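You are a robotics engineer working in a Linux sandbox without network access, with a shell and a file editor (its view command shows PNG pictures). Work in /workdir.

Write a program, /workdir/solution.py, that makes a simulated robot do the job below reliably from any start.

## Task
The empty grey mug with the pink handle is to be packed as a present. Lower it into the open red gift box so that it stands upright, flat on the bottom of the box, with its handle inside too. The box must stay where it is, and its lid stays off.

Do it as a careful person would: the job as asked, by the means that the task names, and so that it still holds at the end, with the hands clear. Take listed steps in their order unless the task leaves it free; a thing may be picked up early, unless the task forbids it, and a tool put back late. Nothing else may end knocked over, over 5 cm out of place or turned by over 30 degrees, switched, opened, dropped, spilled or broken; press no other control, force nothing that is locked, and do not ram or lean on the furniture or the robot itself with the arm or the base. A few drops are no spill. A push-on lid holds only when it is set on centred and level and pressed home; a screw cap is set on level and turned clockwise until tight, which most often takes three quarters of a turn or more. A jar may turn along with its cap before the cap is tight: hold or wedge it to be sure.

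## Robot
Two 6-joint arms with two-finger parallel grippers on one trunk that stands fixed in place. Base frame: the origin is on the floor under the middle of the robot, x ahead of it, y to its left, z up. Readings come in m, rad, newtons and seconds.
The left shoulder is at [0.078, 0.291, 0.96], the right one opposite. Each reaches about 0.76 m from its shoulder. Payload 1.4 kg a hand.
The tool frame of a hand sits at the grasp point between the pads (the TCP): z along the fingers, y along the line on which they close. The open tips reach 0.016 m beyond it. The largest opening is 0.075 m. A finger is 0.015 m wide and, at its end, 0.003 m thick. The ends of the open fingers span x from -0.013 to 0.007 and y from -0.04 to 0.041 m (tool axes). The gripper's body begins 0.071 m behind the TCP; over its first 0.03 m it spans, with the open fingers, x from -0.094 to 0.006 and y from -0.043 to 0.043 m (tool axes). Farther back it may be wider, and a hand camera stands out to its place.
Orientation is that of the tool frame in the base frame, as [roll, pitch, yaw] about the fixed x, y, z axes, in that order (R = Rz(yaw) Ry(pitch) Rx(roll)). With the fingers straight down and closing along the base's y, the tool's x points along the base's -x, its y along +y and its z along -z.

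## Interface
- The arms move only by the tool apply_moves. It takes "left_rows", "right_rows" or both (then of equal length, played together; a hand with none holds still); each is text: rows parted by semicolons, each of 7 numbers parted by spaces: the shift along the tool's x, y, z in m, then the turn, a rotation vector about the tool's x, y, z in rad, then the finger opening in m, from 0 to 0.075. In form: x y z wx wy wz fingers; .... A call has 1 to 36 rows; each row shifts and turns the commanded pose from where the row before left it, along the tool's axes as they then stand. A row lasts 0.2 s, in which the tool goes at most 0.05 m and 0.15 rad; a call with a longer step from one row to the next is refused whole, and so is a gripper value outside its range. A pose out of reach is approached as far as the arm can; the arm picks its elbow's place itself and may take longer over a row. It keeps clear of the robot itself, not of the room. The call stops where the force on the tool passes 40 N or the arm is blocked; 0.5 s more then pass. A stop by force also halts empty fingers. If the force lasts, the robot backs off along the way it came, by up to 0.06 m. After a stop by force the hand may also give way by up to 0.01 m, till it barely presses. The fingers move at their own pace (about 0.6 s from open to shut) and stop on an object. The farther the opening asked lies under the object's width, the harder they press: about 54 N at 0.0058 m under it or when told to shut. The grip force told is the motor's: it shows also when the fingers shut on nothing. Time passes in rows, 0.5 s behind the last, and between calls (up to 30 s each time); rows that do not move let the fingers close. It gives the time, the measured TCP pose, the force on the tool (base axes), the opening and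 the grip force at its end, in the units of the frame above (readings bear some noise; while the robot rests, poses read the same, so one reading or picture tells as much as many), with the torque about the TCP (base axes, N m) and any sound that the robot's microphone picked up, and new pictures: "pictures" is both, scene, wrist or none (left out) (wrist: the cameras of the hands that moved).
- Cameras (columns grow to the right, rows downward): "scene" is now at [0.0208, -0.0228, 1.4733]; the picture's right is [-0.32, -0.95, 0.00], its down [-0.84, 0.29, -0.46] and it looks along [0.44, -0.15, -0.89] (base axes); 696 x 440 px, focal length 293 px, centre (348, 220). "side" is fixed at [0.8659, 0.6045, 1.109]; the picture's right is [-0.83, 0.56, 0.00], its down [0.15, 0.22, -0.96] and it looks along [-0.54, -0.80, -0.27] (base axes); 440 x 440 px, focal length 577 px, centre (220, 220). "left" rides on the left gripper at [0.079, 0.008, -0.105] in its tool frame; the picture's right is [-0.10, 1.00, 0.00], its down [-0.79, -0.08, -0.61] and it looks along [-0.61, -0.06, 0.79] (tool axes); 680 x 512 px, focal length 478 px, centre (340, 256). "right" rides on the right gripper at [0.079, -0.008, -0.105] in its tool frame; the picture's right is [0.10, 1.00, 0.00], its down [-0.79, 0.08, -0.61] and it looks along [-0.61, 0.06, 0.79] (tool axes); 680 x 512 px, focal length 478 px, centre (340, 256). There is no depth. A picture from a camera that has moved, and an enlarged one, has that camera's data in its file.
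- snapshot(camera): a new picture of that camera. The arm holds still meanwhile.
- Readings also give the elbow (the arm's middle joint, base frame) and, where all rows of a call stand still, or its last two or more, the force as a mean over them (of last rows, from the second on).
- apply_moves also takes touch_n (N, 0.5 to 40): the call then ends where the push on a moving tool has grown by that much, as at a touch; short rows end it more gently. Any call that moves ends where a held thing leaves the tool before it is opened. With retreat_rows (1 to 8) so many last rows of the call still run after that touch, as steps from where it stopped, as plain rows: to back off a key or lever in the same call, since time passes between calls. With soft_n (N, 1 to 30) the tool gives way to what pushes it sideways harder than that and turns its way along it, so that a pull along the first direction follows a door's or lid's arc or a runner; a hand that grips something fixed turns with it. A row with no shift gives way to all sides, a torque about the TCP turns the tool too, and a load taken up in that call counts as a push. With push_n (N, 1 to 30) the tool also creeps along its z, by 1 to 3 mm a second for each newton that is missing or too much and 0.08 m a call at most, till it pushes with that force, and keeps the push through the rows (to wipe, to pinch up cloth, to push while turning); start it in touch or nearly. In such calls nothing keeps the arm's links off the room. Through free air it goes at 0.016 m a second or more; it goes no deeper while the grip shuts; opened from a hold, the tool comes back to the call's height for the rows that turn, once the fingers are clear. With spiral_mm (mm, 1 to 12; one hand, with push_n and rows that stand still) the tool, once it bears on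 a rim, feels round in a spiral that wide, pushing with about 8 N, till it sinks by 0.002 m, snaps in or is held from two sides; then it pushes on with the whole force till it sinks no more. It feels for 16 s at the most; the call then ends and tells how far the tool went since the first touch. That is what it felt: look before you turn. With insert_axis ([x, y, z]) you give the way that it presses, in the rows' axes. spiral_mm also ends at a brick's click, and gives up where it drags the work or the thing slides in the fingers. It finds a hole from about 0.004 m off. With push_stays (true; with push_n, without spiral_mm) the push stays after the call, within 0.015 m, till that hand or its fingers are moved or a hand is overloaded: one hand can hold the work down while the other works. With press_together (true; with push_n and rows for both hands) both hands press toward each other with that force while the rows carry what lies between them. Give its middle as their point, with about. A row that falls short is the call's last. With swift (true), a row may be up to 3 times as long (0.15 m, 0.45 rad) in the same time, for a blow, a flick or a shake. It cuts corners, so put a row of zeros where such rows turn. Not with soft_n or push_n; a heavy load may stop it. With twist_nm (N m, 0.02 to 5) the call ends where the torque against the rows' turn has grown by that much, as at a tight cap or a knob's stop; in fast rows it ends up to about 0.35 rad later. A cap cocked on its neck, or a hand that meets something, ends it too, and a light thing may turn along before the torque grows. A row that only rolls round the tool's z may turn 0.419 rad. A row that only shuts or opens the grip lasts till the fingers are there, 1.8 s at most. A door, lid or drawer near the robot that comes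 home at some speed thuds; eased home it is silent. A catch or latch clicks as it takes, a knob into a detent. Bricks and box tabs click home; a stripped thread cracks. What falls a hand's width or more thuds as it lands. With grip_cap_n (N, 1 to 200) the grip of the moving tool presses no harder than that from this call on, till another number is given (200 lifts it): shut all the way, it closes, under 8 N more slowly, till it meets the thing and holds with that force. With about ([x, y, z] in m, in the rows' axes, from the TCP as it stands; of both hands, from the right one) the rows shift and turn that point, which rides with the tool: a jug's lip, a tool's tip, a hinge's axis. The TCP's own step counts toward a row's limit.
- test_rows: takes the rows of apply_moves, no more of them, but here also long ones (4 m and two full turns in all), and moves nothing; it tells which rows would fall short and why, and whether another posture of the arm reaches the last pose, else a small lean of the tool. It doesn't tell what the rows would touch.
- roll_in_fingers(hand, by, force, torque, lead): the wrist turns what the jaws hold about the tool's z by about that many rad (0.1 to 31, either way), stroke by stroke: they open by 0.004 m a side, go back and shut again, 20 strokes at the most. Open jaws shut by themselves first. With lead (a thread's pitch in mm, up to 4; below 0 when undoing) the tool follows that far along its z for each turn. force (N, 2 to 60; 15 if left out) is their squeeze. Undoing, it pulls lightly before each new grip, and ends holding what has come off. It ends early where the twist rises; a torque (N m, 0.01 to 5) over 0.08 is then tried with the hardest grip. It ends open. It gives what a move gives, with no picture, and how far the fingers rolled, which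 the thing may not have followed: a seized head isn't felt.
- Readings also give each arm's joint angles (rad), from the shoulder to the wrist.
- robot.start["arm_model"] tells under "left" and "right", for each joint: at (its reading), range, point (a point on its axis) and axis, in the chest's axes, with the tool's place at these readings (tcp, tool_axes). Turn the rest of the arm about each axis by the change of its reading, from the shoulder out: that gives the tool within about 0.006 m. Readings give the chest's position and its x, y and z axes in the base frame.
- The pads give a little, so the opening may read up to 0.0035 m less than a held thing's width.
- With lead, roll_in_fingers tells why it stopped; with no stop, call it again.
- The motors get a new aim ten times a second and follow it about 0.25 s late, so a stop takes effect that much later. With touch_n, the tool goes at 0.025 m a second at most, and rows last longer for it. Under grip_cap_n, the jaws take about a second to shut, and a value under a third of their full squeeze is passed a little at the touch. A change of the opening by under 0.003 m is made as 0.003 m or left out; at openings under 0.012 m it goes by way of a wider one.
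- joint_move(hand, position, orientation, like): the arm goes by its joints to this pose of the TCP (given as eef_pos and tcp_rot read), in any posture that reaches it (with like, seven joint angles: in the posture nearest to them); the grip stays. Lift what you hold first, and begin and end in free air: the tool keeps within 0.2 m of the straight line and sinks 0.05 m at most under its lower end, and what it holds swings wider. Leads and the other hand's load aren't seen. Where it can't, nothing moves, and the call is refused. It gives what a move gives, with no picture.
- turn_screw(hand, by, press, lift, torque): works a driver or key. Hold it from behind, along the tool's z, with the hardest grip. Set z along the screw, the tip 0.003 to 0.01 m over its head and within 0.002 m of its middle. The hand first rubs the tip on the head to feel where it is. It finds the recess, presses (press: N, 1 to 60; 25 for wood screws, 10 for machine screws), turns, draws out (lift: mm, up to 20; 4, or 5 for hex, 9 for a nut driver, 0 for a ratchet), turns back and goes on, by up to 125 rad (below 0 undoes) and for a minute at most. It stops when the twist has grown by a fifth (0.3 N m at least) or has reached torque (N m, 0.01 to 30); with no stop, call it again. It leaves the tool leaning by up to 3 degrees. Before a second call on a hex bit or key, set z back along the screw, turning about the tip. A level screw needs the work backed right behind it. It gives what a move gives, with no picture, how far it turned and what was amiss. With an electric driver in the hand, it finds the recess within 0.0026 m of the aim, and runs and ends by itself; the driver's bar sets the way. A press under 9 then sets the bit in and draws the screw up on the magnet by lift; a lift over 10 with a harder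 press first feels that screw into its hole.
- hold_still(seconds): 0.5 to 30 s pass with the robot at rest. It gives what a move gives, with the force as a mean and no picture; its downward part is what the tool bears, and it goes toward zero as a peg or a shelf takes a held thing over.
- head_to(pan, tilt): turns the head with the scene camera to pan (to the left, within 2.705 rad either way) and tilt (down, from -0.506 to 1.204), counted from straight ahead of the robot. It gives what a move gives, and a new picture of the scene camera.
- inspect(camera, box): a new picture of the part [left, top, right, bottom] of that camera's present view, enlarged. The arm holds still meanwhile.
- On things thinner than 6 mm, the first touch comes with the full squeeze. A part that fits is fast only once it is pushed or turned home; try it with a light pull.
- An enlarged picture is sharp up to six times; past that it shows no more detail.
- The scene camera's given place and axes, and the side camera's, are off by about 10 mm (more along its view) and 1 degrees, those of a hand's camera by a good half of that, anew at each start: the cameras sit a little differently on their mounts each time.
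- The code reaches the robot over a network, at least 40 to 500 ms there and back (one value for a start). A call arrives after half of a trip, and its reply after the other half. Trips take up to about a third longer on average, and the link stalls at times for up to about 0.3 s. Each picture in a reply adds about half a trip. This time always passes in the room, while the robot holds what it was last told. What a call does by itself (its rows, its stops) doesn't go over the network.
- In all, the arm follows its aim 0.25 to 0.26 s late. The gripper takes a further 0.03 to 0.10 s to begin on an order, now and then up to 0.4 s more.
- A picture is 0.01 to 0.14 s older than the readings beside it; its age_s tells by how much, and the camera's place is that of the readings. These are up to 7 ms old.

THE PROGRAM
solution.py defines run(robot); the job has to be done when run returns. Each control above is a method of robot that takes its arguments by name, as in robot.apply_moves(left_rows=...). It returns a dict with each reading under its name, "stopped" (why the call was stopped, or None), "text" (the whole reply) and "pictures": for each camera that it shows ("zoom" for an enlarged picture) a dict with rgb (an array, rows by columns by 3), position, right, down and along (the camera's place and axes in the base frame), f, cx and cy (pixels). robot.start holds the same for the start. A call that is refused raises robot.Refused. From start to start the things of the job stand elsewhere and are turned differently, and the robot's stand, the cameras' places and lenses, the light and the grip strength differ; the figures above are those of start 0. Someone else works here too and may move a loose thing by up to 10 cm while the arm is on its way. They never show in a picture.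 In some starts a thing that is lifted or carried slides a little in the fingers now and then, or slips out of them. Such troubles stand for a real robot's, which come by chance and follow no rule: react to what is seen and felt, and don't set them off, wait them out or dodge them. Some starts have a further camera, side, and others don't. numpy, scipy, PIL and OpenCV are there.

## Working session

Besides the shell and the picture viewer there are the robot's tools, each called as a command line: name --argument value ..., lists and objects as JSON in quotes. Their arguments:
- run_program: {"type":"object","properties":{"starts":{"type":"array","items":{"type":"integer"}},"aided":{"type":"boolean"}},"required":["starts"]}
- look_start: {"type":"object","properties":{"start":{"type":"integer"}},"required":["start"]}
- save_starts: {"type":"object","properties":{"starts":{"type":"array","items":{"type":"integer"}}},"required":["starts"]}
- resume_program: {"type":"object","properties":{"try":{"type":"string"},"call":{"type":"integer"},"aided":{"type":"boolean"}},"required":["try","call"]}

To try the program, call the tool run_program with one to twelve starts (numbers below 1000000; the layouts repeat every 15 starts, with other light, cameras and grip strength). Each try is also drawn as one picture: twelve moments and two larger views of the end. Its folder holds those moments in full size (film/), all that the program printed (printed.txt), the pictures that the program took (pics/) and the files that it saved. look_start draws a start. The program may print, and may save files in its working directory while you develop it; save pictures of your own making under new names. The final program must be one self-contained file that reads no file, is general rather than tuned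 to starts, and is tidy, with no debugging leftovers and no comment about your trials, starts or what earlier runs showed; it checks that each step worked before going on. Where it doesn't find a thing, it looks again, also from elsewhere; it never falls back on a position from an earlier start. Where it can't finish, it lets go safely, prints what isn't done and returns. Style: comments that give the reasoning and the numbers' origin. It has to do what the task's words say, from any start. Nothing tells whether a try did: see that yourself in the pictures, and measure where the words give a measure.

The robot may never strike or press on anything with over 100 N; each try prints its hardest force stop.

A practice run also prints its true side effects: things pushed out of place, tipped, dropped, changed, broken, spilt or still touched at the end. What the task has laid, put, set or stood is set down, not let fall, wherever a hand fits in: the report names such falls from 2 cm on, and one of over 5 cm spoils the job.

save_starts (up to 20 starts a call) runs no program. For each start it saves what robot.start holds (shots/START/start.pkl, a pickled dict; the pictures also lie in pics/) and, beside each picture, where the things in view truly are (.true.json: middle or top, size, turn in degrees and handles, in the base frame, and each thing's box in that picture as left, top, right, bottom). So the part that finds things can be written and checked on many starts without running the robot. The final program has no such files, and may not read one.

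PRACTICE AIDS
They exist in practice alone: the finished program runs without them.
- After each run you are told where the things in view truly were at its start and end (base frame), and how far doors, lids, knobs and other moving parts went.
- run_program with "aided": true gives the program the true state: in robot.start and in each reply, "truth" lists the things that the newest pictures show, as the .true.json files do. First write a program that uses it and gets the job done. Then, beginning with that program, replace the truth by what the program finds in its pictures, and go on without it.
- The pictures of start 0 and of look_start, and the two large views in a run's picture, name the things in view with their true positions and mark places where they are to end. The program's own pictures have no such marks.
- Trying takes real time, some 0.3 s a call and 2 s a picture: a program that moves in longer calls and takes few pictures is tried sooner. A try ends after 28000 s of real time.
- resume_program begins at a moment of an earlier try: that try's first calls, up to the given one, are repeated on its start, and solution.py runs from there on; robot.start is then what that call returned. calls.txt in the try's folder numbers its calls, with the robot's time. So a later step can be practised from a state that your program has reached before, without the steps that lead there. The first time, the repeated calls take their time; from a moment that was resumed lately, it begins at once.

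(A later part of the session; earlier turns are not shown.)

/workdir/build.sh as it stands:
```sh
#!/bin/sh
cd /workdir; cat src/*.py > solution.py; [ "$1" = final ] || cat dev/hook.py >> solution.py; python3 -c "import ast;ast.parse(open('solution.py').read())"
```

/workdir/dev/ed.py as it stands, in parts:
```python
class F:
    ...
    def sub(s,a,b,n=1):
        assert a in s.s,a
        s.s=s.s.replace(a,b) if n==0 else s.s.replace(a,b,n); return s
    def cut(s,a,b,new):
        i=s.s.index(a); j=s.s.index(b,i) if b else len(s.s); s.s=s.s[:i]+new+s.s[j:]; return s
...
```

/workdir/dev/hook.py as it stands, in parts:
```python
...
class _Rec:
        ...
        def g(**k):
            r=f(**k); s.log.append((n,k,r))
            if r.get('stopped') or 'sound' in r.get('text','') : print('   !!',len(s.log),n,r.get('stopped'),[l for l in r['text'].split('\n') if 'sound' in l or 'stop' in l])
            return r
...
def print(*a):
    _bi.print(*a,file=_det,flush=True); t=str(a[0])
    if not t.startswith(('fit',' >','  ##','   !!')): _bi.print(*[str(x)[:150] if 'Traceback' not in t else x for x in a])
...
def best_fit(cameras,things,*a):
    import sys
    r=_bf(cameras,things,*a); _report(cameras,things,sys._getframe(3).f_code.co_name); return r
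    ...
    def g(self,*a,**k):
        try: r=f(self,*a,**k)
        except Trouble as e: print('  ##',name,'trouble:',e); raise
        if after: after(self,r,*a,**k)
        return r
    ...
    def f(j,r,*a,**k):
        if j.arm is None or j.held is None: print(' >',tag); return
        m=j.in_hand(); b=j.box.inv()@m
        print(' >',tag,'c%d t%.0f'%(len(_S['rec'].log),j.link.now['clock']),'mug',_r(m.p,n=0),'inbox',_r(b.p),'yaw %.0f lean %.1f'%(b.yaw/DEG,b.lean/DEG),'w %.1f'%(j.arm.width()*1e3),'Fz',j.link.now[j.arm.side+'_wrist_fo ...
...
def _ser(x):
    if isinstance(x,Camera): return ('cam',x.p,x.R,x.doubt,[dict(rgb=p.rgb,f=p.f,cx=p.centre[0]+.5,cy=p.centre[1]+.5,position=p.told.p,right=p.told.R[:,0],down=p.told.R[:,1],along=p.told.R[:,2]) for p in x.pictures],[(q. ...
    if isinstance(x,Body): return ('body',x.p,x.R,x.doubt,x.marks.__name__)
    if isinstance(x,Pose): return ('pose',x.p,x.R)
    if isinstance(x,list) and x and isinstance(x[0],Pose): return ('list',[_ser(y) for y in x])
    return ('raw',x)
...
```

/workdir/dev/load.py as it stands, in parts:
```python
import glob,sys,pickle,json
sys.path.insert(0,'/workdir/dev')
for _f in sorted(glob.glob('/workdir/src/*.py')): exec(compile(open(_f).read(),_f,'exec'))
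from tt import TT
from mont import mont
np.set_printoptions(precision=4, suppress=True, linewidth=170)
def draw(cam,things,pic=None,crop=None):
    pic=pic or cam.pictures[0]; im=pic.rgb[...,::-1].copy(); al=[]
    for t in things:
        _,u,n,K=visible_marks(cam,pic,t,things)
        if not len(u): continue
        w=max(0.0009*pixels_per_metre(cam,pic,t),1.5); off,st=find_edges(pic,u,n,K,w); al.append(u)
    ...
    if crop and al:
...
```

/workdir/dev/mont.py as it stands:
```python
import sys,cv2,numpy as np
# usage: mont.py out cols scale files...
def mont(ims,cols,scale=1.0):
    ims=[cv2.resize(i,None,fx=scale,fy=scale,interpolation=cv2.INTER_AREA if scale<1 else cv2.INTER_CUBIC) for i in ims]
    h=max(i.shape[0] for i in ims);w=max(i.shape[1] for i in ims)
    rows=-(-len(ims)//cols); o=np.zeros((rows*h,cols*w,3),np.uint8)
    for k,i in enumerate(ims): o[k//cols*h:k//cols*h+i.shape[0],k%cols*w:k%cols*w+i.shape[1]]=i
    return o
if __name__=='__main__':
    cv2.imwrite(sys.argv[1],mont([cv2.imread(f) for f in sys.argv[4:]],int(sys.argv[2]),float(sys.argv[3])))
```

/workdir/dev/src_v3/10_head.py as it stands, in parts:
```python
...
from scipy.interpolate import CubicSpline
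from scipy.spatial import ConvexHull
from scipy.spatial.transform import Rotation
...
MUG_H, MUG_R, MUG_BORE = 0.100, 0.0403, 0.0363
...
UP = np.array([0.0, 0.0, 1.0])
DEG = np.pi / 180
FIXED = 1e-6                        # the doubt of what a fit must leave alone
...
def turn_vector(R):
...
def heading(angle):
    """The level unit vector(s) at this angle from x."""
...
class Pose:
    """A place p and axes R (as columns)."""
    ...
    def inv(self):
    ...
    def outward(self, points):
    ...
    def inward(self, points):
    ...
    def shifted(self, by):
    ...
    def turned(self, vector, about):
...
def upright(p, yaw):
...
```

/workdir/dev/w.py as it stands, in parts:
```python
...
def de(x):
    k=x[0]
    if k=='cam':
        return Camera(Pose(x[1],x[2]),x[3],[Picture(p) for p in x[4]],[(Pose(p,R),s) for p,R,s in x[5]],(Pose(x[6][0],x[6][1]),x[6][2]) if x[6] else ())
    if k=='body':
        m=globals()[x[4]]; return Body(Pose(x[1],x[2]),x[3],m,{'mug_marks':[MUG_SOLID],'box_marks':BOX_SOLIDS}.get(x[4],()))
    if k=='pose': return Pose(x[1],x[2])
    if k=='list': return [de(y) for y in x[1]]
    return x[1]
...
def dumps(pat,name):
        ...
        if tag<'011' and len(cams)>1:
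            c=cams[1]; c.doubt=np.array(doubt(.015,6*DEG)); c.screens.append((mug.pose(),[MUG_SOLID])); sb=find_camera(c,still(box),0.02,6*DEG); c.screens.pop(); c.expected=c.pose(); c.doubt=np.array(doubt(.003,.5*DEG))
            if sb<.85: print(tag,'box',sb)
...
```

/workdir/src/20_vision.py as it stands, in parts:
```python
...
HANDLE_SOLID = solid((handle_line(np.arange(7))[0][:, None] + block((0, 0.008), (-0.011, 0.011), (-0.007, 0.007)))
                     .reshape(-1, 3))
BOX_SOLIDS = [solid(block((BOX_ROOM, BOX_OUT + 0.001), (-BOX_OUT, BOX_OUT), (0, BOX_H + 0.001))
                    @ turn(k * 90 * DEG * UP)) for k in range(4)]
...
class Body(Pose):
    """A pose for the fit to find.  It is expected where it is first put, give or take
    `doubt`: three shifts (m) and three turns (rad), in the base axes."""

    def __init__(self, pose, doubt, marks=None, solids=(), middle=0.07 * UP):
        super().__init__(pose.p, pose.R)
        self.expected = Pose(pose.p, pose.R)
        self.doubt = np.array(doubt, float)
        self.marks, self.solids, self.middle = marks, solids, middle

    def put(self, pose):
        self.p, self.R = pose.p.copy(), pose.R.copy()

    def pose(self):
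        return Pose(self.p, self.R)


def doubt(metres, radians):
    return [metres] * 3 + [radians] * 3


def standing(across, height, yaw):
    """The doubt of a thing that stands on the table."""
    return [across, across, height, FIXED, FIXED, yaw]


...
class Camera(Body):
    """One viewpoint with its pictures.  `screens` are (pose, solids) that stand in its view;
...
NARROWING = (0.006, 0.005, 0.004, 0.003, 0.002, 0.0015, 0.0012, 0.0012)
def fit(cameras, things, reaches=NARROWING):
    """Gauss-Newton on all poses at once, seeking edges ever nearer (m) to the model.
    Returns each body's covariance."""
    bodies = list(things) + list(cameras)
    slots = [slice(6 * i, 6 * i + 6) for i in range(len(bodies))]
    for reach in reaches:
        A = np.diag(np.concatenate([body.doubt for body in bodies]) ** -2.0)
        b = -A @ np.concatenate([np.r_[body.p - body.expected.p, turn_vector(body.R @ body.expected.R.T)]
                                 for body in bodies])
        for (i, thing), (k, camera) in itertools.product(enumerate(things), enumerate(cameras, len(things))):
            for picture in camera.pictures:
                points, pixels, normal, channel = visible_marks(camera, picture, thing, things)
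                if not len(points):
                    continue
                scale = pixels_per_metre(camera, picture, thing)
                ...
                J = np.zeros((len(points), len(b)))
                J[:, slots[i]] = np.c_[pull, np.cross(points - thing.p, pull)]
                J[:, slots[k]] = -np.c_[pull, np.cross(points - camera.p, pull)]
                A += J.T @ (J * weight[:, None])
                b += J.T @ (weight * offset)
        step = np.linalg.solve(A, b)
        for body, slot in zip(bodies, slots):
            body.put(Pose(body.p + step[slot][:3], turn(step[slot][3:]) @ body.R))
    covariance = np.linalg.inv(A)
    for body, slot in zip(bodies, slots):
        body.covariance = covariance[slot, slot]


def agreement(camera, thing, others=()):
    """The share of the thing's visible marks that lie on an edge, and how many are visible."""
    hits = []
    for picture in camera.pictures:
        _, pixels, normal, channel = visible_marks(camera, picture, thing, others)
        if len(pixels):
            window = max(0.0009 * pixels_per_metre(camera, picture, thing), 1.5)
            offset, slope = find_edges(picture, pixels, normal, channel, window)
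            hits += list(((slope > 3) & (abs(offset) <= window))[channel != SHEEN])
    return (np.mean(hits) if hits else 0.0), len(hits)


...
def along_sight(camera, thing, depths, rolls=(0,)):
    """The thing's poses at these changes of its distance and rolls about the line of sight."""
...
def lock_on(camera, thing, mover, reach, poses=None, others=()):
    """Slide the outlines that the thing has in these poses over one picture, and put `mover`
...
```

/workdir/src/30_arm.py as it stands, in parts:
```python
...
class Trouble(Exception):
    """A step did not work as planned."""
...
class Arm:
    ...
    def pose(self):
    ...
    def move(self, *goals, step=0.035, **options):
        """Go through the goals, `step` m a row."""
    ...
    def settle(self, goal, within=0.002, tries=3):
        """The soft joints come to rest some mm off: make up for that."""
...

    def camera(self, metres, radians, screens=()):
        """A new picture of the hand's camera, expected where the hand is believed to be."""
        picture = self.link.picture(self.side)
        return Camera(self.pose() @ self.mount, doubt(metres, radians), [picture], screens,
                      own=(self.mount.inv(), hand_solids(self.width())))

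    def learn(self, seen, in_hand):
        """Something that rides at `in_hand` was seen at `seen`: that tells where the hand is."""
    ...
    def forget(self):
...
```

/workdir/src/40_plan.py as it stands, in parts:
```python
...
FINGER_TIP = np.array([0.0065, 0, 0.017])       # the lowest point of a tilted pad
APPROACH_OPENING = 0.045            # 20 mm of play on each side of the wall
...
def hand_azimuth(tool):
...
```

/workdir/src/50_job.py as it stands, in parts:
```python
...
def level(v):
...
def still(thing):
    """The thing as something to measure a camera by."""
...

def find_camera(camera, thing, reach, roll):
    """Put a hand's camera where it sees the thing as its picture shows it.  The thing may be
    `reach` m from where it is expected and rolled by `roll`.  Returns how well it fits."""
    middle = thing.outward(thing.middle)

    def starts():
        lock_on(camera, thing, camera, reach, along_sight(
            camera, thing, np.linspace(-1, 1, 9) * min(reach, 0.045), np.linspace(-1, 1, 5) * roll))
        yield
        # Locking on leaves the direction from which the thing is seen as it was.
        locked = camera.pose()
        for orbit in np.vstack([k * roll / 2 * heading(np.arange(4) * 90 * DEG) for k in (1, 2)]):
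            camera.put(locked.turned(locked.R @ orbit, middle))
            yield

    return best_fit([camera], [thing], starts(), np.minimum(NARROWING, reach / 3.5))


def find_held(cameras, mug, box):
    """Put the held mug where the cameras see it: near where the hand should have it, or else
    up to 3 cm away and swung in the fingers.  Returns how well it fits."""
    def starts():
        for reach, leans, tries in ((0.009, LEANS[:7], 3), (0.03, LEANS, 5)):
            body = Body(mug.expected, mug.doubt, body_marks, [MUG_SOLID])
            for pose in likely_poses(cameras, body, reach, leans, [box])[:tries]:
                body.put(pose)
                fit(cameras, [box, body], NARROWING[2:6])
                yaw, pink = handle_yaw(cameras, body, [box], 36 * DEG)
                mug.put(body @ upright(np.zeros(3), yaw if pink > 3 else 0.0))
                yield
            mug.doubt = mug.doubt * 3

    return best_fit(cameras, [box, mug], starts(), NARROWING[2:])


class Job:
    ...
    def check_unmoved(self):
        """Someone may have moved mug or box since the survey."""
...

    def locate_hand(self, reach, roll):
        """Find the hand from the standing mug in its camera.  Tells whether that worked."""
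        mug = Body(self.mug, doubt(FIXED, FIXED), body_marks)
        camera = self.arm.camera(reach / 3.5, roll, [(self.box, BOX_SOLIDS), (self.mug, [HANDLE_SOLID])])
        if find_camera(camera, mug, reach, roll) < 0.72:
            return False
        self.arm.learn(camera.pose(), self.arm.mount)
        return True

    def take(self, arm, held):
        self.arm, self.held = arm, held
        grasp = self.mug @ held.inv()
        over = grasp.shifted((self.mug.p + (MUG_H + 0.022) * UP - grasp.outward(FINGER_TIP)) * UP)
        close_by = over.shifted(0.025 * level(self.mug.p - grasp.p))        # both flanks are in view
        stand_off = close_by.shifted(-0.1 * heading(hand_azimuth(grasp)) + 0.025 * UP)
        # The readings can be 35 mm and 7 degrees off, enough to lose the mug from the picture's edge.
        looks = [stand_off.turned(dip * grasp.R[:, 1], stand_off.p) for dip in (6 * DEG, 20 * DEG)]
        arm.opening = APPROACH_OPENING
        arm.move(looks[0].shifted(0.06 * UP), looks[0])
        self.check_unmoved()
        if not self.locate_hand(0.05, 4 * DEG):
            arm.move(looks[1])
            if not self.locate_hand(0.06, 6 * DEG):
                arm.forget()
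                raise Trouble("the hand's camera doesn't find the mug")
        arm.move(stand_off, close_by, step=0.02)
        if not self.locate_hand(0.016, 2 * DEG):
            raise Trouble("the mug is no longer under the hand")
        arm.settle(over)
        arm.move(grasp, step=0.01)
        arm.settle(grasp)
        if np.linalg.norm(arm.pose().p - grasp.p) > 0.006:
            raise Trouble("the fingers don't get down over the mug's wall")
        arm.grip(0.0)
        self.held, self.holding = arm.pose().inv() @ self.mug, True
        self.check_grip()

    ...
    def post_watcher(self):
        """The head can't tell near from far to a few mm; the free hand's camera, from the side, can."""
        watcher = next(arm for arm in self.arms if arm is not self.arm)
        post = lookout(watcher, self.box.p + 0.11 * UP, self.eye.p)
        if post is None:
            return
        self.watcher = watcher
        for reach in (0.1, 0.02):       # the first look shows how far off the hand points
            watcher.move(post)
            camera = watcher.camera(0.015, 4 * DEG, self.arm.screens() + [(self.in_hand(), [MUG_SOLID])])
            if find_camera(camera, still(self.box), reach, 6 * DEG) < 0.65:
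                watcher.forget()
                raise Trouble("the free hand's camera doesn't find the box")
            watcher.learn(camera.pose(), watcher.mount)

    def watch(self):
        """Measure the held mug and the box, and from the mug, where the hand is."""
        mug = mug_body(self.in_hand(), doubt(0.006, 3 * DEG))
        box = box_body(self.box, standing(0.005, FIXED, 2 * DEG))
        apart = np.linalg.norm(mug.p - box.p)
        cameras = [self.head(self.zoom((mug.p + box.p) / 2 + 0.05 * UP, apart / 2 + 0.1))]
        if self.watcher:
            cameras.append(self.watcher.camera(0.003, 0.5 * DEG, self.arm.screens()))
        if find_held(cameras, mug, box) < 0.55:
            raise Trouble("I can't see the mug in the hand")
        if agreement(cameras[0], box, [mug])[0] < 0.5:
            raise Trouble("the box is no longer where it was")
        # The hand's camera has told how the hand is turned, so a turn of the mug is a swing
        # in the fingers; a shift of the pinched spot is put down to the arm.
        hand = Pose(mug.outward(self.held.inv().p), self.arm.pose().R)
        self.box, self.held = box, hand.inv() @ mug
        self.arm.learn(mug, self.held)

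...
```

```bash
cd /workdir && cat > dev/cl.py <<'E'
import re,glob,sys,numpy as np
R=[]
for d in sorted(glob.glob('runs/'+sys.argv[1])):
    y0=None
    import pickle
    start,log=pickle.load(open(d+'/log.pkl','rb'))
    def tr(c):
        for _,_,r in log[:c][::-1]:
            for t in r.get('truth') or []:
                if t['name']=='mug' and 'centre' in t: return t
    from scipy.spatial.transform import Rotation
    for c,(n,k,r) in enumerate(log):
        if n!='apply_moves': continue
        h='left' if 'left_rows' in k else 'right'
        if k[h+'_rows'].startswith('0 0 0 0 0 0 0.0000'):
            a,b=tr(c),tr(c+1); a0=tr(c-4); l=tr(c+2)
            if not a: continue
            G=Rotation.from_euler('xyz',r[h+'_tcp_rot']).as_matrix(); tilt=np.degrees(np.arccos(-G[2,2])); az=G[:2,2]/np.linalg.norm(G[:2,2])
            w=np.radians(b['yaw']+3); ax=np.array(b['centre'][:2])-.0192*np.array([np.cos(w),np.sin(w)]); w=np.radians(a['yaw']+3); ax0=np.array(a['centre'][:2])-.0192*np.array([np.cos(w),np.sin(w)])
            v=np.array(r[h+'_eef_pos'][:2])-ax; side=np.sign(az[0]*v[1]-az[1]*v[0])
            dy=(b['yaw']-a['yaw']+180)%360-180; dp=(a['yaw']-a0['yaw']+180)%360-180
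            R.append((tilt,side*dy)); print('%-12s %5s tilt %.0f side %+d  turn*side %+3.0f (before %+.0f) ahead %+.0f across*side %+.0f w %.1f tilt %.0f'%(d[5:],h,tilt,side,side*dy,side*dp,(ax-ax0)@az*1e3,side*(ax-ax0)@[-az[1],az[0]]*1e3,r[h+'_grip_width']*1e3,b['tilt']))
R=np.array(R); print(R[:,1].mean(),R[:,1].std(),np.polyfit(R[:,0],R[:,1],1))
E
python3 dev/cl.py '011*'
```

```text
011_start15   left tilt 58 side -1  turn*side  -1 (before -0) ahead -1 across*side +0 w 8.4 tilt 0
011_start16  right tilt 62 side -1  turn*side  +1 (before -0) ahead +2 across*side +2 w 8.7 tilt 1
011_start17  right tilt 47 side +1  turn*side  -1 (before +0) ahead -1 across*side +1 w 7.8 tilt 1
011_start19   left tilt 62 side +1  turn*side  +0 (before +0) ahead +0 across*side +0 w 9.4 tilt 0
011_start19  right tilt 67 side -1  turn*side -16 (before -0) ahead -10 across*side -1 w 6.0 tilt 1
011_start20  right tilt 63 side +1  turn*side  +2 (before +0) ahead +3 across*side -0 w 8.6 tilt 1
011_start21   left tilt 45 side +1  turn*side  -1 (before +0) ahead +1 across*side -1 w 6.5 tilt 0
011_start21  right tilt 53 side -1  turn*side  -0 (before -0) ahead -0 across*side -3 w 6.8 tilt 1
011_start22  right tilt 50 side +1  turn*side  -2 (before +0) ahead -1 across*side -2 w 8.5 tilt 1
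011_start23  right tilt 53 side +1  turn*side  -5 (before +0) ahead -3 across*side -3 w 8.5 tilt 1
011_start25   left tilt 49 side +1  turn*side  +0 (before +0) ahead +1 across*side +1 w 8.1 tilt 1
011_start25   left tilt 45 side +1  turn*side  -3 (before +0) ahead -1 across*side -0 w 7.8 tilt 0
011_start25  right tilt 68 side -1  turn*side  -5 (before -0) ahead -3 across*side -0 w 8.7 tilt 1
011_start26   left tilt 59 side -1  turn*side  -2 (before -0) ahead -1 across*side +1 w 8.6 tilt 0
011_start27  right tilt 48 side +1  turn*side  -1 (before +0) ahead -0 across*side +0 w 7.8 tilt 0
011_start29  right tilt 58 side -1  turn*side -12 (before -0) ahead -7 across*side +3 w 8.3 tilt 0
-2.875 4.635124054434789 [-0.20730609  8.60955779]
```

```bash
cd /workdir && grep -E 'mount|locate_hand|> take' runs/011_start29/detail.txt runs/011_start19/detail.txt | cut -c10-170; python3 dev/mont.py /tmp/a.png 2 0.9 $(ls runs/011_start29/fit*locate_hand.jpg) $(ls runs/011_start19/fit*locate_hand.jpg | tail -2)
```

```text
start29/detail.txt:fit mount 1.00 [4.0, -5.3, 3.1]
start29/detail.txt:fit mount 0.94 [-6.4, -6.3, 11.5]
start29/detail.txt:fit005 c10 locate_hand | 0.99/107 | cam[-23.0, -7.0, 1.0] [4.1, -0.4, 0.0]
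start29/detail.txt:fit006 c12 locate_hand | 0.94/31 | cam[6.0, 6.0, -3.0] [-0.1, -1.1, 1.4]
start29/detail.txt: > take c19 t31 mug [656.0, -13.0, 750.0] inbox [268.5, 11.5, 0.7] yaw -103 lean 0.0 w 8.3 Fz 0.3 spare 36 TRUE mug [683.0, -24.0] y-52 tilt 0
start19/detail.txt:fit mount 0.99 [9.5, -1.7, -4.0]
start19/detail.txt:fit mount 0.90 [-3.1, 0.4, 5.8]
start19/detail.txt:fit009 c20 locate_hand | 0.90/125 | cam[-7.0, 4.0, -0.0] [1.4, 1.4, -0.1]
start19/detail.txt:fit010 c22 locate_hand | 0.97/37 | cam[-3.0, -2.0, 0.0] [-0.3, 0.2, -1.3]
start19/detail.txt: > take c27 t55 mug [666.0, 11.0, 750.0] inbox [141.7, 90.1, 0.8] yaw -139 lean 0.0 w 9.4 Fz 1.6 spare 39 TRUE mug [672.0, -6.0] y-109 tilt 0 
start19/detail.txt:fit015 c54 locate_hand | 0.97/106 | cam[-6.0, -8.0, -0.0] [-0.2, 2.3, -0.1]
start19/detail.txt:fit016 c56 locate_hand | 0.87/30 | cam[8.0, 18.0, -4.0] [3.1, 2.5, 2.3]
start19/detail.txt: > take c62 t110 mug [603.0, 68.0, 751.0] inbox [143.2, 179.8, 1.1] yaw -122 lean 0.0 w 6.0 Fz 2.1 spare 79 TRUE mug [608.0, 48.0] y-77 tilt 1
```

View /tmp/a.png

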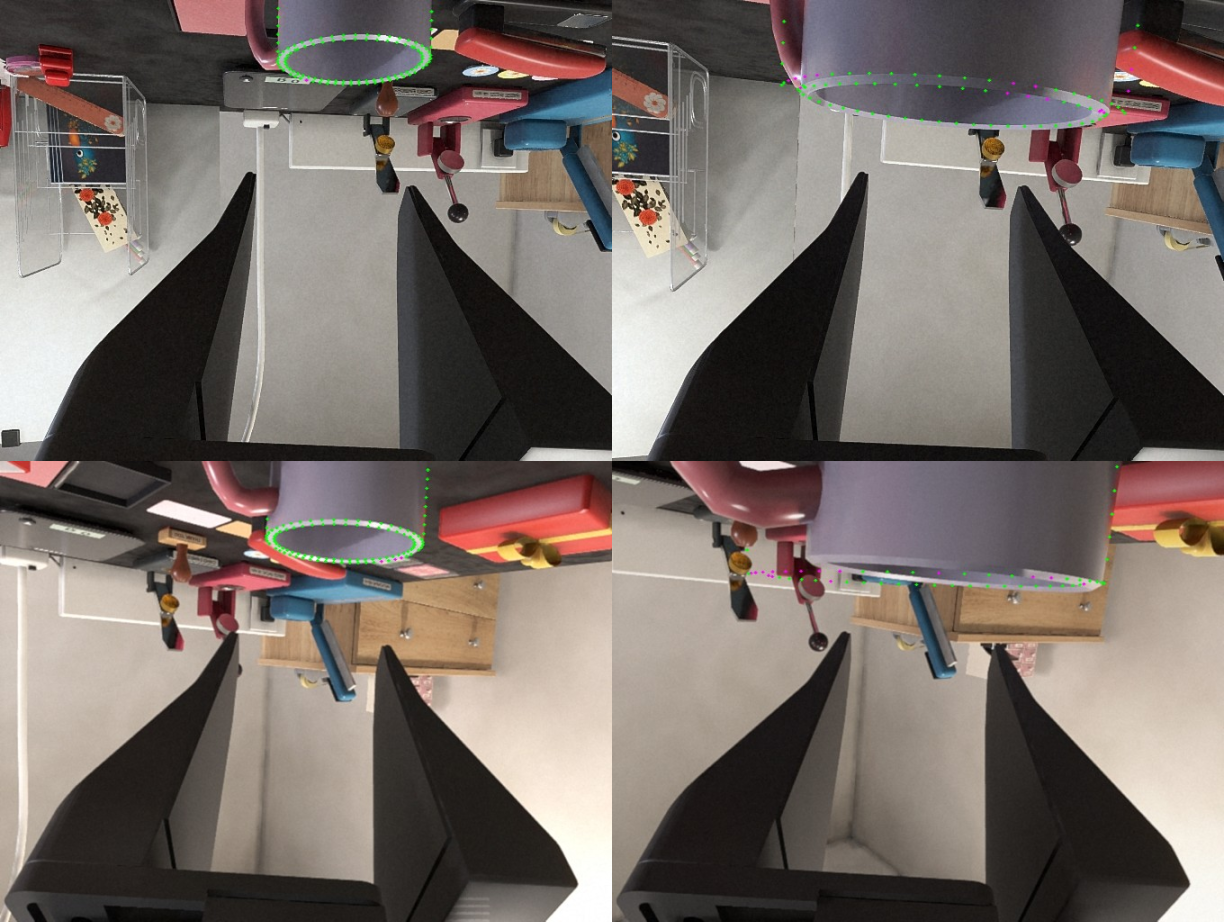

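```bash
cd /workdir && cat > dev/l2.py <<'E'
exec(open('dev/w.py').read().split("if __name__")[0])
R=[]
for tag,a,T in dumps(sys.argv[1],'find_camera'):
    c,mug,m,r=[de(x) for x in a]
    if mug.marks is not body_marks: continue
    if tag<'011': m*=3.5
    if m>0.03: continue
    s=find_camera(c,mug,m,r); n=agreement(c,mug)[1]
    tip=c.own[0].outward(FINGER_TIP); d=c.outward(tip)-c.expected.outward(tip); G=(c@c.own[0]); az=heading(hand_azimuth(G)); F=np.array([az,np.cross(UP,az),UP])
    row=np.r_[np.arccos(-G.R[2,2])/DEG,s*100,n,F@d*1e3,F@turn_vector(c.R@c.expected.R.T)/DEG,(c.p[2]-mug.p[2]-MUG_H)*1e3]
    if s>.7: R.append(row)
    if s>.7 and (n<60 or abs(row[3:6]).max()>5): print('%-18s'%tag,row.round(1))
R=np.array(R); g=R[:,2]>80; print(g.sum(),R[g].mean(0).round(1),R[g].std(0).round(1))
E
python3 dev/l2.py '01[01]*'
```

```text
010_start1:c53     [ 52.1  98.1 103.   -3.8   8.9  -2.    0.   -0.    1.5  40.8]
010_start1:c77     [ 56.   97.1 103.   -4.    9.7  -1.4  -0.   -0.    1.7  30. ]
010_start1:c226    [65.6 96.6 29.  -3.  -8.4 -0.2  0.5 -1.3 -1.4  0.1]
010_start1:c315    [59.8 96.4 28.   1.2 -4.  -1.5  1.2  0.4 -0.7 13. ]
010_start1:c354    [ 64.5 100.   28.   -5.4  -4.7  -1.6   0.4  -0.4  -0.8   9.5]
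010_start1:c375    [64.6 92.9 28.   3.  -3.8 -0.9  0.5 -0.3 -0.7  3.6]
010_start10:c51    [64.6 93.8 32.   3.4  1.4 -1.5  1.8 -0.6  0.3  1.2]
010_start13:c12    [ 52.   92.6 108.   -1.5   5.6  -1.    0.   -0.    1.   33.4]
010_start4:c13     [ 43.7  98.1 107.   -2.   -6.8  -0.9  -0.1   0.2  -1.2  54.6]
010_start4:c53     [ 52.3  90.6 106.   -1.1   5.1   0.1   0.   -0.1   0.9  34.8]
011_start16:c24    [63.3 87.9 33.  -2.9  4.7  0.1 -0.1  0.7  1.   2.4]
011_start19:c22    [59.9 97.3 37.  -1.6 -6.2  0.4 -0.4  0.  -1.3 13.2]
011_start19:c56    [64.5 86.7 30.  17.7 12.5 -2.7  4.  -0.3  2.3  2.1]
011_start20:c12    [ 60.4 100.   36.   -1.7  -4.3  -1.1  -0.4  -0.1  -0.9  15.2]
011_start21:c60    [ 48.   94.4 108.   -2.9  -6.2  -2.7  -0.5   0.1  -1.2  40.9]
011_start25:c13    [ 48.   98.2 109.   -1.6  -5.9   0.3  -0.1  -0.1  -1.3  41.7]
011_start25:c36    [ 44.2  93.6 110.   -1.9  -5.9   0.6  -0.1  -0.   -1.3  50.5]
011_start25:c75    [64.6 93.5 31.   3.9  3.9 -0.4  0.2 -0.1  0.7  3. ]
011_start29:c12    [61.1 93.5 31.   7.   7.7 -0.6 -0.3 -1.1  1.4 12.5]
35 [ 51.3  94.7 106.4  -1.8   0.5  -0.6   0.    0.    0.1  38. ] [ 4.5  3.7  3.1  0.7  3.9  0.8  0.1  0.1  0.7 10.7]
```

```bash
cd /workdir && python3 - <<'E'
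import sys; sys.path.insert(0,'dev')
from ed import F
with F('src/10_head.py') as f:
    f.sub("from scipy.spatial import ConvexHull","from scipy.linalg import block_diag\nfrom scipy.spatial import ConvexHull")
with F('src/20_vision.py') as f:
    f.sub('''    `doubt`: three shifts (m) and three turns (rad), in the base axes."""''','''    `doubt`: three shifts (m) and three turns (rad) about `pivot`, in the base axes."""''')
    f.sub("        self.doubt = np.array(doubt, float)\n","        self.doubt, self.pivot = np.array(doubt, float), None\n")
    f.sub('''        return Pose(self.p, self.R)


def doubt(''','''        return Pose(self.p, self.R)

    def stiffness(self):
        """How firmly the expectation holds against shifts of the origin and turns about it."""
        lever = np.eye(6)
        if self.pivot is not None:
            lever[:3, 3:] = np.cross(np.eye(3), self.pivot - self.expected.p).T
        return lever.T @ np.diag(np.array(self.doubt) ** -2.0) @ lever


def doubt(''')
    f.sub("A = np.diag(np.concatenate([body.doubt for body in bodies]) ** -2.0)","A = block_diag(*[body.stiffness() for body in bodies])")
    f.sub('''    """Gauss-Newton on all poses at once, seeking edges ever nearer (m) to the model.
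    Returns each body's covariance."""''','''    """Gauss-Newton on all poses at once, seeking edges ever nearer (m) to the model."""''')
    f.cut("    covariance = np.linalg.inv(A)","\n\ndef agreement","")
with F('src/30_arm.py') as f:
    f.sub("def camera(self, metres, radians, screens=()):","def camera(self, doubts, screens):")
    f.sub("self.mount, doubt(metres, radians), [picture]","self.mount, doubts, [picture]")
with F('src/50_job.py') as f:
    f.cut("def find_camera(","def find_held",'''def find_camera(camera, thing, reach):
    """Put a hand's camera where it sees the thing as its picture shows it, which may be `reach` m
    beside where it is expected.  Returns how well it fits."""
    middle, metres, radians = thing.outward(thing.middle), camera.doubt[0], camera.doubt[3]

    def starts():
        lock_on(camera, thing, camera, reach, along_sight(
            camera, thing, np.linspace(-3, 3, 9) * metres, np.linspace(-1.5, 1.5, 5) * radians))
        yield
        # Locking on leaves the direction from which the thing is seen as it was.
        locked = camera.pose()
        for orbit in np.vstack([k * radians * heading(np.arange(4) * 90 * DEG) for k in (0.75, 1.5)]):
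            camera.put(locked.turned(locked.R @ orbit, middle))
            yield

    return best_fit([camera], [thing], starts(), np.minimum(NARROWING, reach / 4))


''')
    f.cut("    def locate_hand(","        arm.settle(over)",'''    def locate_hand(self, reach, doubts, pivot=None):
        """Find the hand from the standing mug in its camera.  Tells whether that worked."""
        camera = self.arm.camera(doubts, [(self.box, BOX_SOLIDS), (self.mug, [HANDLE_SOLID])])
        camera.pivot = pivot
        if find_camera(camera, Body(self.mug, doubt(FIXED, FIXED), body_marks), reach) < 0.72:
            return False
        self.arm.learn(camera.pose(), self.arm.mount)
        return True

    def approach(self, over):
        """Come near this pose over the mug's wall, and find out where the hand really is."""
        arm, back, across = self.arm, -heading(hand_azimuth(over)), over.R[:, 1]
        # The camera has to see the rim as an oval, so from 35 mm above it and not looking up.
        dip = max(np.arccos(-over.R[2, 2]) - 56 * DEG, 4 * DEG)
        close_by = over.turned(dip * across, over.p).shifted(0.025 * level(self.mug.p - over.p) + 0.02 * back)
        close_by = close_by.shifted(max(self.mug.p[2] + MUG_H + 0.035 - (close_by @ arm.mount).p[2], 0) * UP)
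        stand_off = close_by.shifted(0.09 * back + 0.022 * UP)
        arm.move(stand_off.shifted(0.06 * UP), stand_off)
        self.check_unmoved()
        # The readings can be 35 mm and 7 degrees off, enough to lose the mug from the picture's edge.
        if not self.locate_hand(0.05, doubt(0.015, 4 * DEG)):
            arm.move(stand_off.turned(14 * DEG * across, stand_off.p))
            if not self.locate_hand(0.06, doubt(0.015, 5 * DEG)):
                arm.forget()
                raise Trouble("the hand's camera doesn't find the mug")
            arm.move(stand_off)
            self.locate_hand(0.03, doubt(0.008, 2 * DEG))
        # A round mug looks the same from all sides: the hand may still be turned about the
        # spot where it saw the mug.  That shows once it has moved.
        spot = arm.pose().inward(self.mug.p + MUG_H * UP)
        arm.move(stand_off, close_by, step=0.02)
        if not self.locate_hand(0.02, [0.002] * 3 + [0.5 * DEG, 0.5 * DEG, 4 * DEG], arm.pose().outward(spot)):
            raise Trouble("the mug is no longer under the hand")

    def take(self, arm, held):
        self.arm, self.held, arm.opening = arm, held, APPROACH_OPENING
        grasp = self.mug @ held.inv()
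        over = grasp.shifted((self.mug.p + (MUG_H + 0.022) * UP - grasp.outward(FINGER_TIP)) * UP)
        self.approach(over)
''')
    f.sub("        arm.settle(over)\n","        arm.settle(over)\n")
    f.sub("watcher.camera(0.015, 4 * DEG, self.arm","watcher.camera(doubt(0.015, 4 * DEG), self.arm")
    f.sub("find_camera(camera, still(self.box), reach, 6 * DEG)","find_camera(camera, still(self.box), reach)")
    f.sub("self.watcher.camera(0.003, 0.5 * DEG, self","self.watcher.camera(doubt(0.003, 0.5 * DEG), self")
with F('dev/hook.py') as f:
    f.sub("(x.own[0].p,x.own[0].R,x.own[1]) if x.own else None)","(x.own[0].p,x.own[0].R,x.own[1]) if x.own else None,x.pivot)")
with F('dev/w.py') as f:
    f.sub("        return Camera(Pose(x[1],x[2])","        c=Camera(Pose(x[1],x[2])")
    f.sub("if x[6] else ())\n","if x[6] else ()); c.pivot=x[7] if len(x)>7 else None; return c\n")
    f.sub("still(box),0.02,6*DEG)","still(box),0.02)")
E
python3 - <<'E'
exec(open('/workdir/dev/load.py').read())
b=Body(upright(np.array([1.,2,3]),0),[1e-3]*3+[1,1,1]); b.pivot=np.array([1.3,2.1,3.2])
q=b.turned(np.array([.001,-.002,.003]),b.pivot); r=np.r_[q.p-b.p,turn_vector(q.R)]; print(r@b.stiffness()@r, r@np.diag(b.doubt**-2)@r)
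E
grep -n covariance src/*.py; ./build.sh
```

```text
1.9144995998114433e-05 1.470012285000702
```

run_program --starts '[34,44,40,31,35,36,37,18,24,28,30,38]' --aided true

```text
start 34: the program ran to its end; ended at 177 s after 119 calls; force stops 0; side effects: none; picture: runs/012_start34/film.png
truly, at the start (base frame, m): mug middle [0.634, 0.052, 0.8], turned -112.0 degrees; gift box middle [0.653, -0.156, 0.798], turned -41.0 degrees
truly, at the end (base frame, m): mug middle [0.65, -0.161, 0.804], turned -111.0 degrees
truly, parts that move: stapler arm turns from 0 (shut) to 9 (open) degrees: -0 at the start, -0 to -0 on the way, -0 at the end; ink pad lid turns from 0 (shut) to 180 (open) degrees: 180 at the start, 180 to 180 on the way, 180 at the end; kitchen scale tare button slides from 0 (shut) to 2 (open) mm: -0 at the start, -0 to -0 on the way, -0 at the end; punch button slides from 0 (shut) to 6 (open) mm: -0 at the start, -0 to -0 on the way, -0 at the end
Starting over: the mug is no longer under the hand.
Done: the mug stands in the box, handle inside, and the hands are clear.
calls 119 cpu 16

start 44: the program ran to its end; ended at 184 s after 111 calls; force stops 0; side effects: none; picture: runs/012_start44/film.png
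truly, at the start (base frame, m): mug middle [0.686, -0.023, 0.8], turned -64.0 degrees; gift box middle [0.546, -0.244, 0.798], turned 149.0 degrees; box lid middle [0.59, 0.33, 0.776], turned -90.0 degrees
truly, at the end (base frame, m): mug middle [0.545, -0.252, 0.804], turned -97.0 degrees; pen pot middle [0.59, -0.53, 0.799], turned -90.0 degrees; gift box middle [0.546, -0.244, 0.799], turned 149.0 degrees
truly, parts that move: stapler arm turns from 0 (shut) to 9 (open) degrees: -0 at the start, -0 to -0 on the way, -0 at the end; ink pad lid turns from 0 (shut) to 180 (open) degrees: 180 at the start, 180 to 180 on the way, 180 at the end; kitchen scale tare button slides from 0 (shut) to 2 (open) mm: -0 at the start, -0 to -0 on the way, -0 at the end
Starting over: the mug is no longer under the hand.
Done: the mug stands in the box, handle inside, and the hands are clear.
calls 111 cpu 16

start 40: the program ran to its end; ended at 171 s after 115 calls; force stops 0; side effects: none; picture: runs/012_start40/film.png
truly, at the start (base frame, m): mug middle [0.677, 0.061, 0.8], turned -70.0 degrees; gift box middle [0.703, -0.146, 0.798], turned -131.0 degrees; pen pot middle [0.64, -0.478, 0.799], turned -90.0 degrees; box lid middle [0.64, 0.38, 0.776], turned -90.0 degrees
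truly, at the end (base frame, m): mug middle [0.703, -0.149, 0.804], turned -108.0 degrees; pen pot middle [0.64, -0.478, 0.799], turned -90.0 degrees
truly, parts that move: stapler arm turns from 0 (shut) to 9 (open) degrees: -0 at the start, -0 to -0 on the way, -0 at the end; ink pad lid turns from 0 (shut) to 180 (open) degrees: 180 at the start, 180 to 180 on the way, 180 at the end; kitchen scale tare button slides from 0 (shut) to 2 (open) mm: -0 at the start, -0 to -0 on the way, -0 at the end; punch button slides from 0 (shut) to 6 (open) mm: -0 at the start, -0 to -0 on the way, -0 at the end
Done: the mug stands in the box, handle inside, and the hands are clear.
calls 115 cpu 19

start 31: the program ran to its end; ended at 162 s after 102 calls; force stops 0; side effects: none; picture: runs/012_start31/film.png
truly, at the start (base frame, m): mug middle [0.667, 0.09, 0.8], turned -133.0 degrees; gift box top [0.592, -0.109, 0.754], turned -150.0 degrees; gift box middle [0.592, -0.109, 0.798], turned -150.0 degrees; box lid middle [0.64, 0.28, 0.776], turned -90.0 degrees
truly, at the end (base frame, m): mug middle [0.591, -0.109, 0.804], turned -127.0 degrees; gift box top [0.592, -0.109, 0.754], turned -150.0 degrees
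truly, parts that move: stapler arm turns from 0 (shut) to 9 (open) degrees: -0 at the start, -0 to -0 on the way, -0 at the end; ink pad lid turns from 0 (shut) to 180 (open) degrees: 180 at the start, 180 to 180 on the way, 180 at the end
Done: the mug stands in the box, handle inside, and the hands are clear.
calls 102 cpu 10

start 35: the program ran to its end; ended at 137 s after 110 calls; force stops 0; side effects: none; picture: runs/012_start35/film.png
truly, at the start (base frame, m): mug middle [0.617, 0.091, 0.8], turned 33.0 degrees; gift box middle [0.643, -0.128, 0.798], turned -88.0 degrees; box lid middle [0.64, 0.33, 0.776], turned -90.0 degrees; pen pot middle [0.688, -0.4, 0.799], turned -90.0 degrees
truly, at the end (base frame, m): mug middle [0.654, -0.128, 0.804], turned 26.0 degrees
truly, parts that move: ink pad lid turns from 0 (shut) to 180 (open) degrees: 180 at the start, 180 to 180 on the way, 180 at the end; stapler arm turns from 0 (shut) to 9 (open) degrees: -0 at the start, -0 to -0 on the way, -0 at the end
Starting over: the right arm was stopped (stopped in row 4 (right hand): the held thing left the tool; the commanded pose is now the measured one).
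Done: the mug stands in the box, handle inside, and the hands are clear.
calls 110 cpu 11

start 36: the program ran to its end; ended at 157 s after 101 calls; force stops 0; side effects: none; picture: runs/012_start36/film.png
truly, at the start (base frame, m): mug middle [0.632, 0.111, 0.8], turned -91.0 degrees; box lid middle [0.59, 0.38, 0.776], turned -90.0 degrees; gift box middle [0.581, -0.166, 0.798], turned 164.0 degrees; pen pot middle [0.634, -0.35, 0.799], turned -90.0 degrees
truly, at the end (base frame, m): mug middle [0.578, -0.164, 0.804], turned -171.0 degrees; box lid middle [0.59, 0.38, 0.776], turned -90.0 degrees
truly, parts that move: stapler arm turns from 0 (shut) to 9 (open) degrees: -0 at the start, -0 to -0 on the way, -0 at the end; ink pad lid turns from 0 (shut) to 180 (open) degrees: 180 at the start, 180 to 180 on the way, 180 at the end; kitchen scale tare button slides from 0 (shut) to 2 (open) mm: -0 at the start, -0 to -0 on the way, -0 at the end; punch button slides from 0 (shut) to 6 (open) mm: -0 at the start, -0 to -0 on the way, -0 at the end
Done: the mug stands in the box, handle inside, and the hands are clear.
calls 101 cpu 12

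start 37: the program ran to its end; ended at 242 s after 321 calls; force stops 0; side effects: mug broken; mug was dropped, not set down; picture: runs/012_start37/film.png
truly, at the start (base frame, m): mug middle [0.477, 0.16, 0.8], turned 153.0 degrees; gift box top [0.529, -0.164, 0.754], turned 121.0 degrees; gift box middle [0.529, -0.164, 0.798], turned 121.0 degrees; pen pot middle [0.54, -0.319, 0.799], turned -90.0 degrees; box lid middle [0.54, 0.38, 0.776], turned -90.0 degrees
truly, at the end (base frame, m): mug middle [7.635, -6.69, -59.963], turned -133.0 degrees; gift box top [0.529, -0.164, 0.754], turned 121.0 degrees
truly, parts that move: stapler arm turns from 0 (shut) to 9 (open) degrees: -0 at the start, -0 to -0 on the way, -0 at the end; ink pad lid turns from 0 (shut) to 180 (open) degrees: 180 at the start, 180 to 180 on the way, 180 at the end
Starting over: the right arm was stopped (stopped in row 6 (right hand): the held thing left the tool; the commanded pose is now the measured one).
Starting over: I can't find the mug standing upright.
Starting over: I can't find the mug standing upright.
Starting over: I can't find the mug standing upright.
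Starting over: I can't find the mug standing upright.
Starting over: I can't find the mug standing upright.
Starting over: I can't find the mug standing upright.
Starting over: I can't find the mug standing upright.
Starting over: I can't find the mug standing upright.
Starting over: I can't find the mug standing upright.
Starting over: I can't find the mug standing upright.
Starting over: I can't find the mug standing upright.
Starting over: I can't find the mug standing upright.
Not done: the mug is not packed (I can't find the mug standing upright).
calls 321 cpu 37

start 18: the program ran to its end; ended at 142 s after 91 calls; force stops 0; side effects: none; picture: runs/012_start18/film.png
truly, at the start (base frame, m): mug middle [0.509, -0.052, 0.8], turned -131.0 degrees; box lid middle [0.59, 0.28, 0.776], turned -90.0 degrees; gift box middle [0.599, -0.411, 0.798], turned 46.0 degrees
truly, at the end (base frame, m): mug middle [0.597, -0.406, 0.804], turned 160.0 degrees; gift box middle [0.599, -0.411, 0.799], turned 46.0 degrees; pen pot middle [0.59, -0.571, 0.799], turned -90.0 degrees
truly, parts that move: ink pad lid turns from 0 (shut) to 180 (open) degrees: 180 at the start, 180 to 180 on the way, 180 at the end; stapler arm turns from 0 (shut) to 9 (open) degrees: -0 at the start, -0 to -0 on the way, -0 at the end; kitchen scale tare button slides from 0 (shut) to 2 (open) mm: -0 at the start, -0 to -0 on the way, -0 at the end
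Starting over: the mug is no longer where it was.
Starting over: the box is no longer where it was.
Starting over: the box is no longer where it was.
Done: the mug stands in the box, handle inside, and the hands are clear.
calls 91 cpu 7

start 24: the program ran to its end; ended at 89 s after 73 calls; force stops 0; side effects: none; picture: runs/012_start24/film.png
truly, at the start (base frame, m): mug middle [0.557, 0.02, 0.8], turned -127.0 degrees; gift box top [0.595, -0.158, 0.754], turned -137.0 degrees; gift box middle [0.595, -0.158, 0.798], turned -137.0 degrees; pen pot middle [0.625, -0.4, 0.799], turned -90.0 degrees
truly, at the end (base frame, m): mug middle [0.592, -0.163, 0.804], turned -114.0 degrees; box lid middle [0.59, 0.33, 0.776], turned -90.0 degrees
truly, parts that move: ink pad lid turns from 0 (shut) to 180 (open) degrees: 180 at the start, 180 to 180 on the way, 180 at the end; stapler arm turns from 0 (shut) to 9 (open) degrees: -0 at the start, -0 to -0 on the way, -0 at the end; punch button slides from 0 (shut) to 6 (open) mm: -0 at the start, -0 to -0 on the way, -0 at the end
Done: the mug stands in the box, handle inside, and the hands are clear.
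calls 73 cpu 4

start 28: the program ran to its end; ended at 84 s after 65 calls; force stops 0; side effects: none; picture: runs/012_start28/film.png
truly, at the start (base frame, m): mug middle [0.612, 0.029, 0.8], turned -35.0 degrees; gift box middle [0.598, -0.191, 0.798], turned 122.0 degrees; box lid middle [0.64, 0.33, 0.776], turned -90.0 degrees
truly, at the end (base frame, m): mug middle [0.605, -0.197, 0.804], turned -32.0 degrees
truly, parts that move: ink pad lid turns from 0 (shut) to 180 (open) degrees: 180 at the start, 180 to 180 on the way, 180 at the end; stapler arm turns from 0 (shut) to 9 (open) degrees: -0 at the start, -0 to -0 on the way, -0 at the end
Done: the mug stands in the box, handle inside, and the hands are clear.
calls 65 cpu 4

start 30: the program ran to its end; ended at 93 s after 65 calls; force stops 0; side effects: none; picture: runs/012_start30/film.png
truly, at the start (base frame, m): mug middle [0.631, 0.139, 0.8], turned 161.0 degrees; gift box top [0.562, -0.088, 0.754], turned 52.0 degrees; gift box middle [0.562, -0.088, 0.798], turned 52.0 degrees; pen pot middle [0.59, -0.356, 0.799], turned -90.0 degrees; box lid middle [0.59, 0.33, 0.776], turned -90.0 degrees
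truly, at the end (base frame, m): mug middle [0.561, -0.083, 0.804], turned 165.0 degrees; gift box top [0.562, -0.088, 0.754], turned 52.0 degrees; pen pot middle [0.59, -0.356, 0.799], turned -90.0 degrees
truly, parts that move: stapler arm turns from 0 (shut) to 9 (open) degrees: -0 at the start, -0 to -0 on the way, -0 at the end; ink pad lid turns from 0 (shut) to 180 (open) degrees: 180 at the start, 180 to 180 on the way, 180 at the end
Done: the mug stands in the box, handle inside, and the hands are clear.
calls 65 cpu 7

start 38: the program ran to its end; ended at 105 s after 73 calls; force stops 0; side effects: none; picture: runs/012_start38/film.png
truly, at the start (base frame, m): mug middle [0.576, 0.069, 0.8], turned 40.0 degrees; gift box top [0.53, -0.105, 0.754], turned -144.0 degrees; gift box middle [0.53, -0.105, 0.798], turned -144.0 degrees; pen pot middle [0.54, -0.337, 0.799], turned -90.0 degrees; box lid middle [0.54, 0.33, 0.776], turned -90.0 degrees; stapler arm middle [0.755, 0.198, 0.791], turned to -0.0 degrees (shut 0.0, open 9.0); stapler middle [0.755, 0.2, 0.766], turned -90.0 degrees
truly, at the end (base frame, m): mug middle [0.544, -0.1, 0.804], turned 69.0 degrees; pen pot middle [0.54, -0.337, 0.799], turned -90.0 degrees; box lid middle [0.54, 0.33, 0.776], turned -90.0 degrees
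truly, parts that move: stapler arm turns from 0 (shut) to 9 (open) degrees: -0 at the start, -0 to -0 on the way, -0 at the end; ink pad lid turns from 0 (shut) to 180 (open) degrees: 180 at the start, 180 to 180 on the way, 180 at the end; kitchen scale tare button slides from 0 (shut) to 2 (open) mm: -0 at the start, -0 to -0 on the way, -0 at the end
Done: the mug stands in the box, handle inside, and the hands are clear.
calls 73 cpu 4
```

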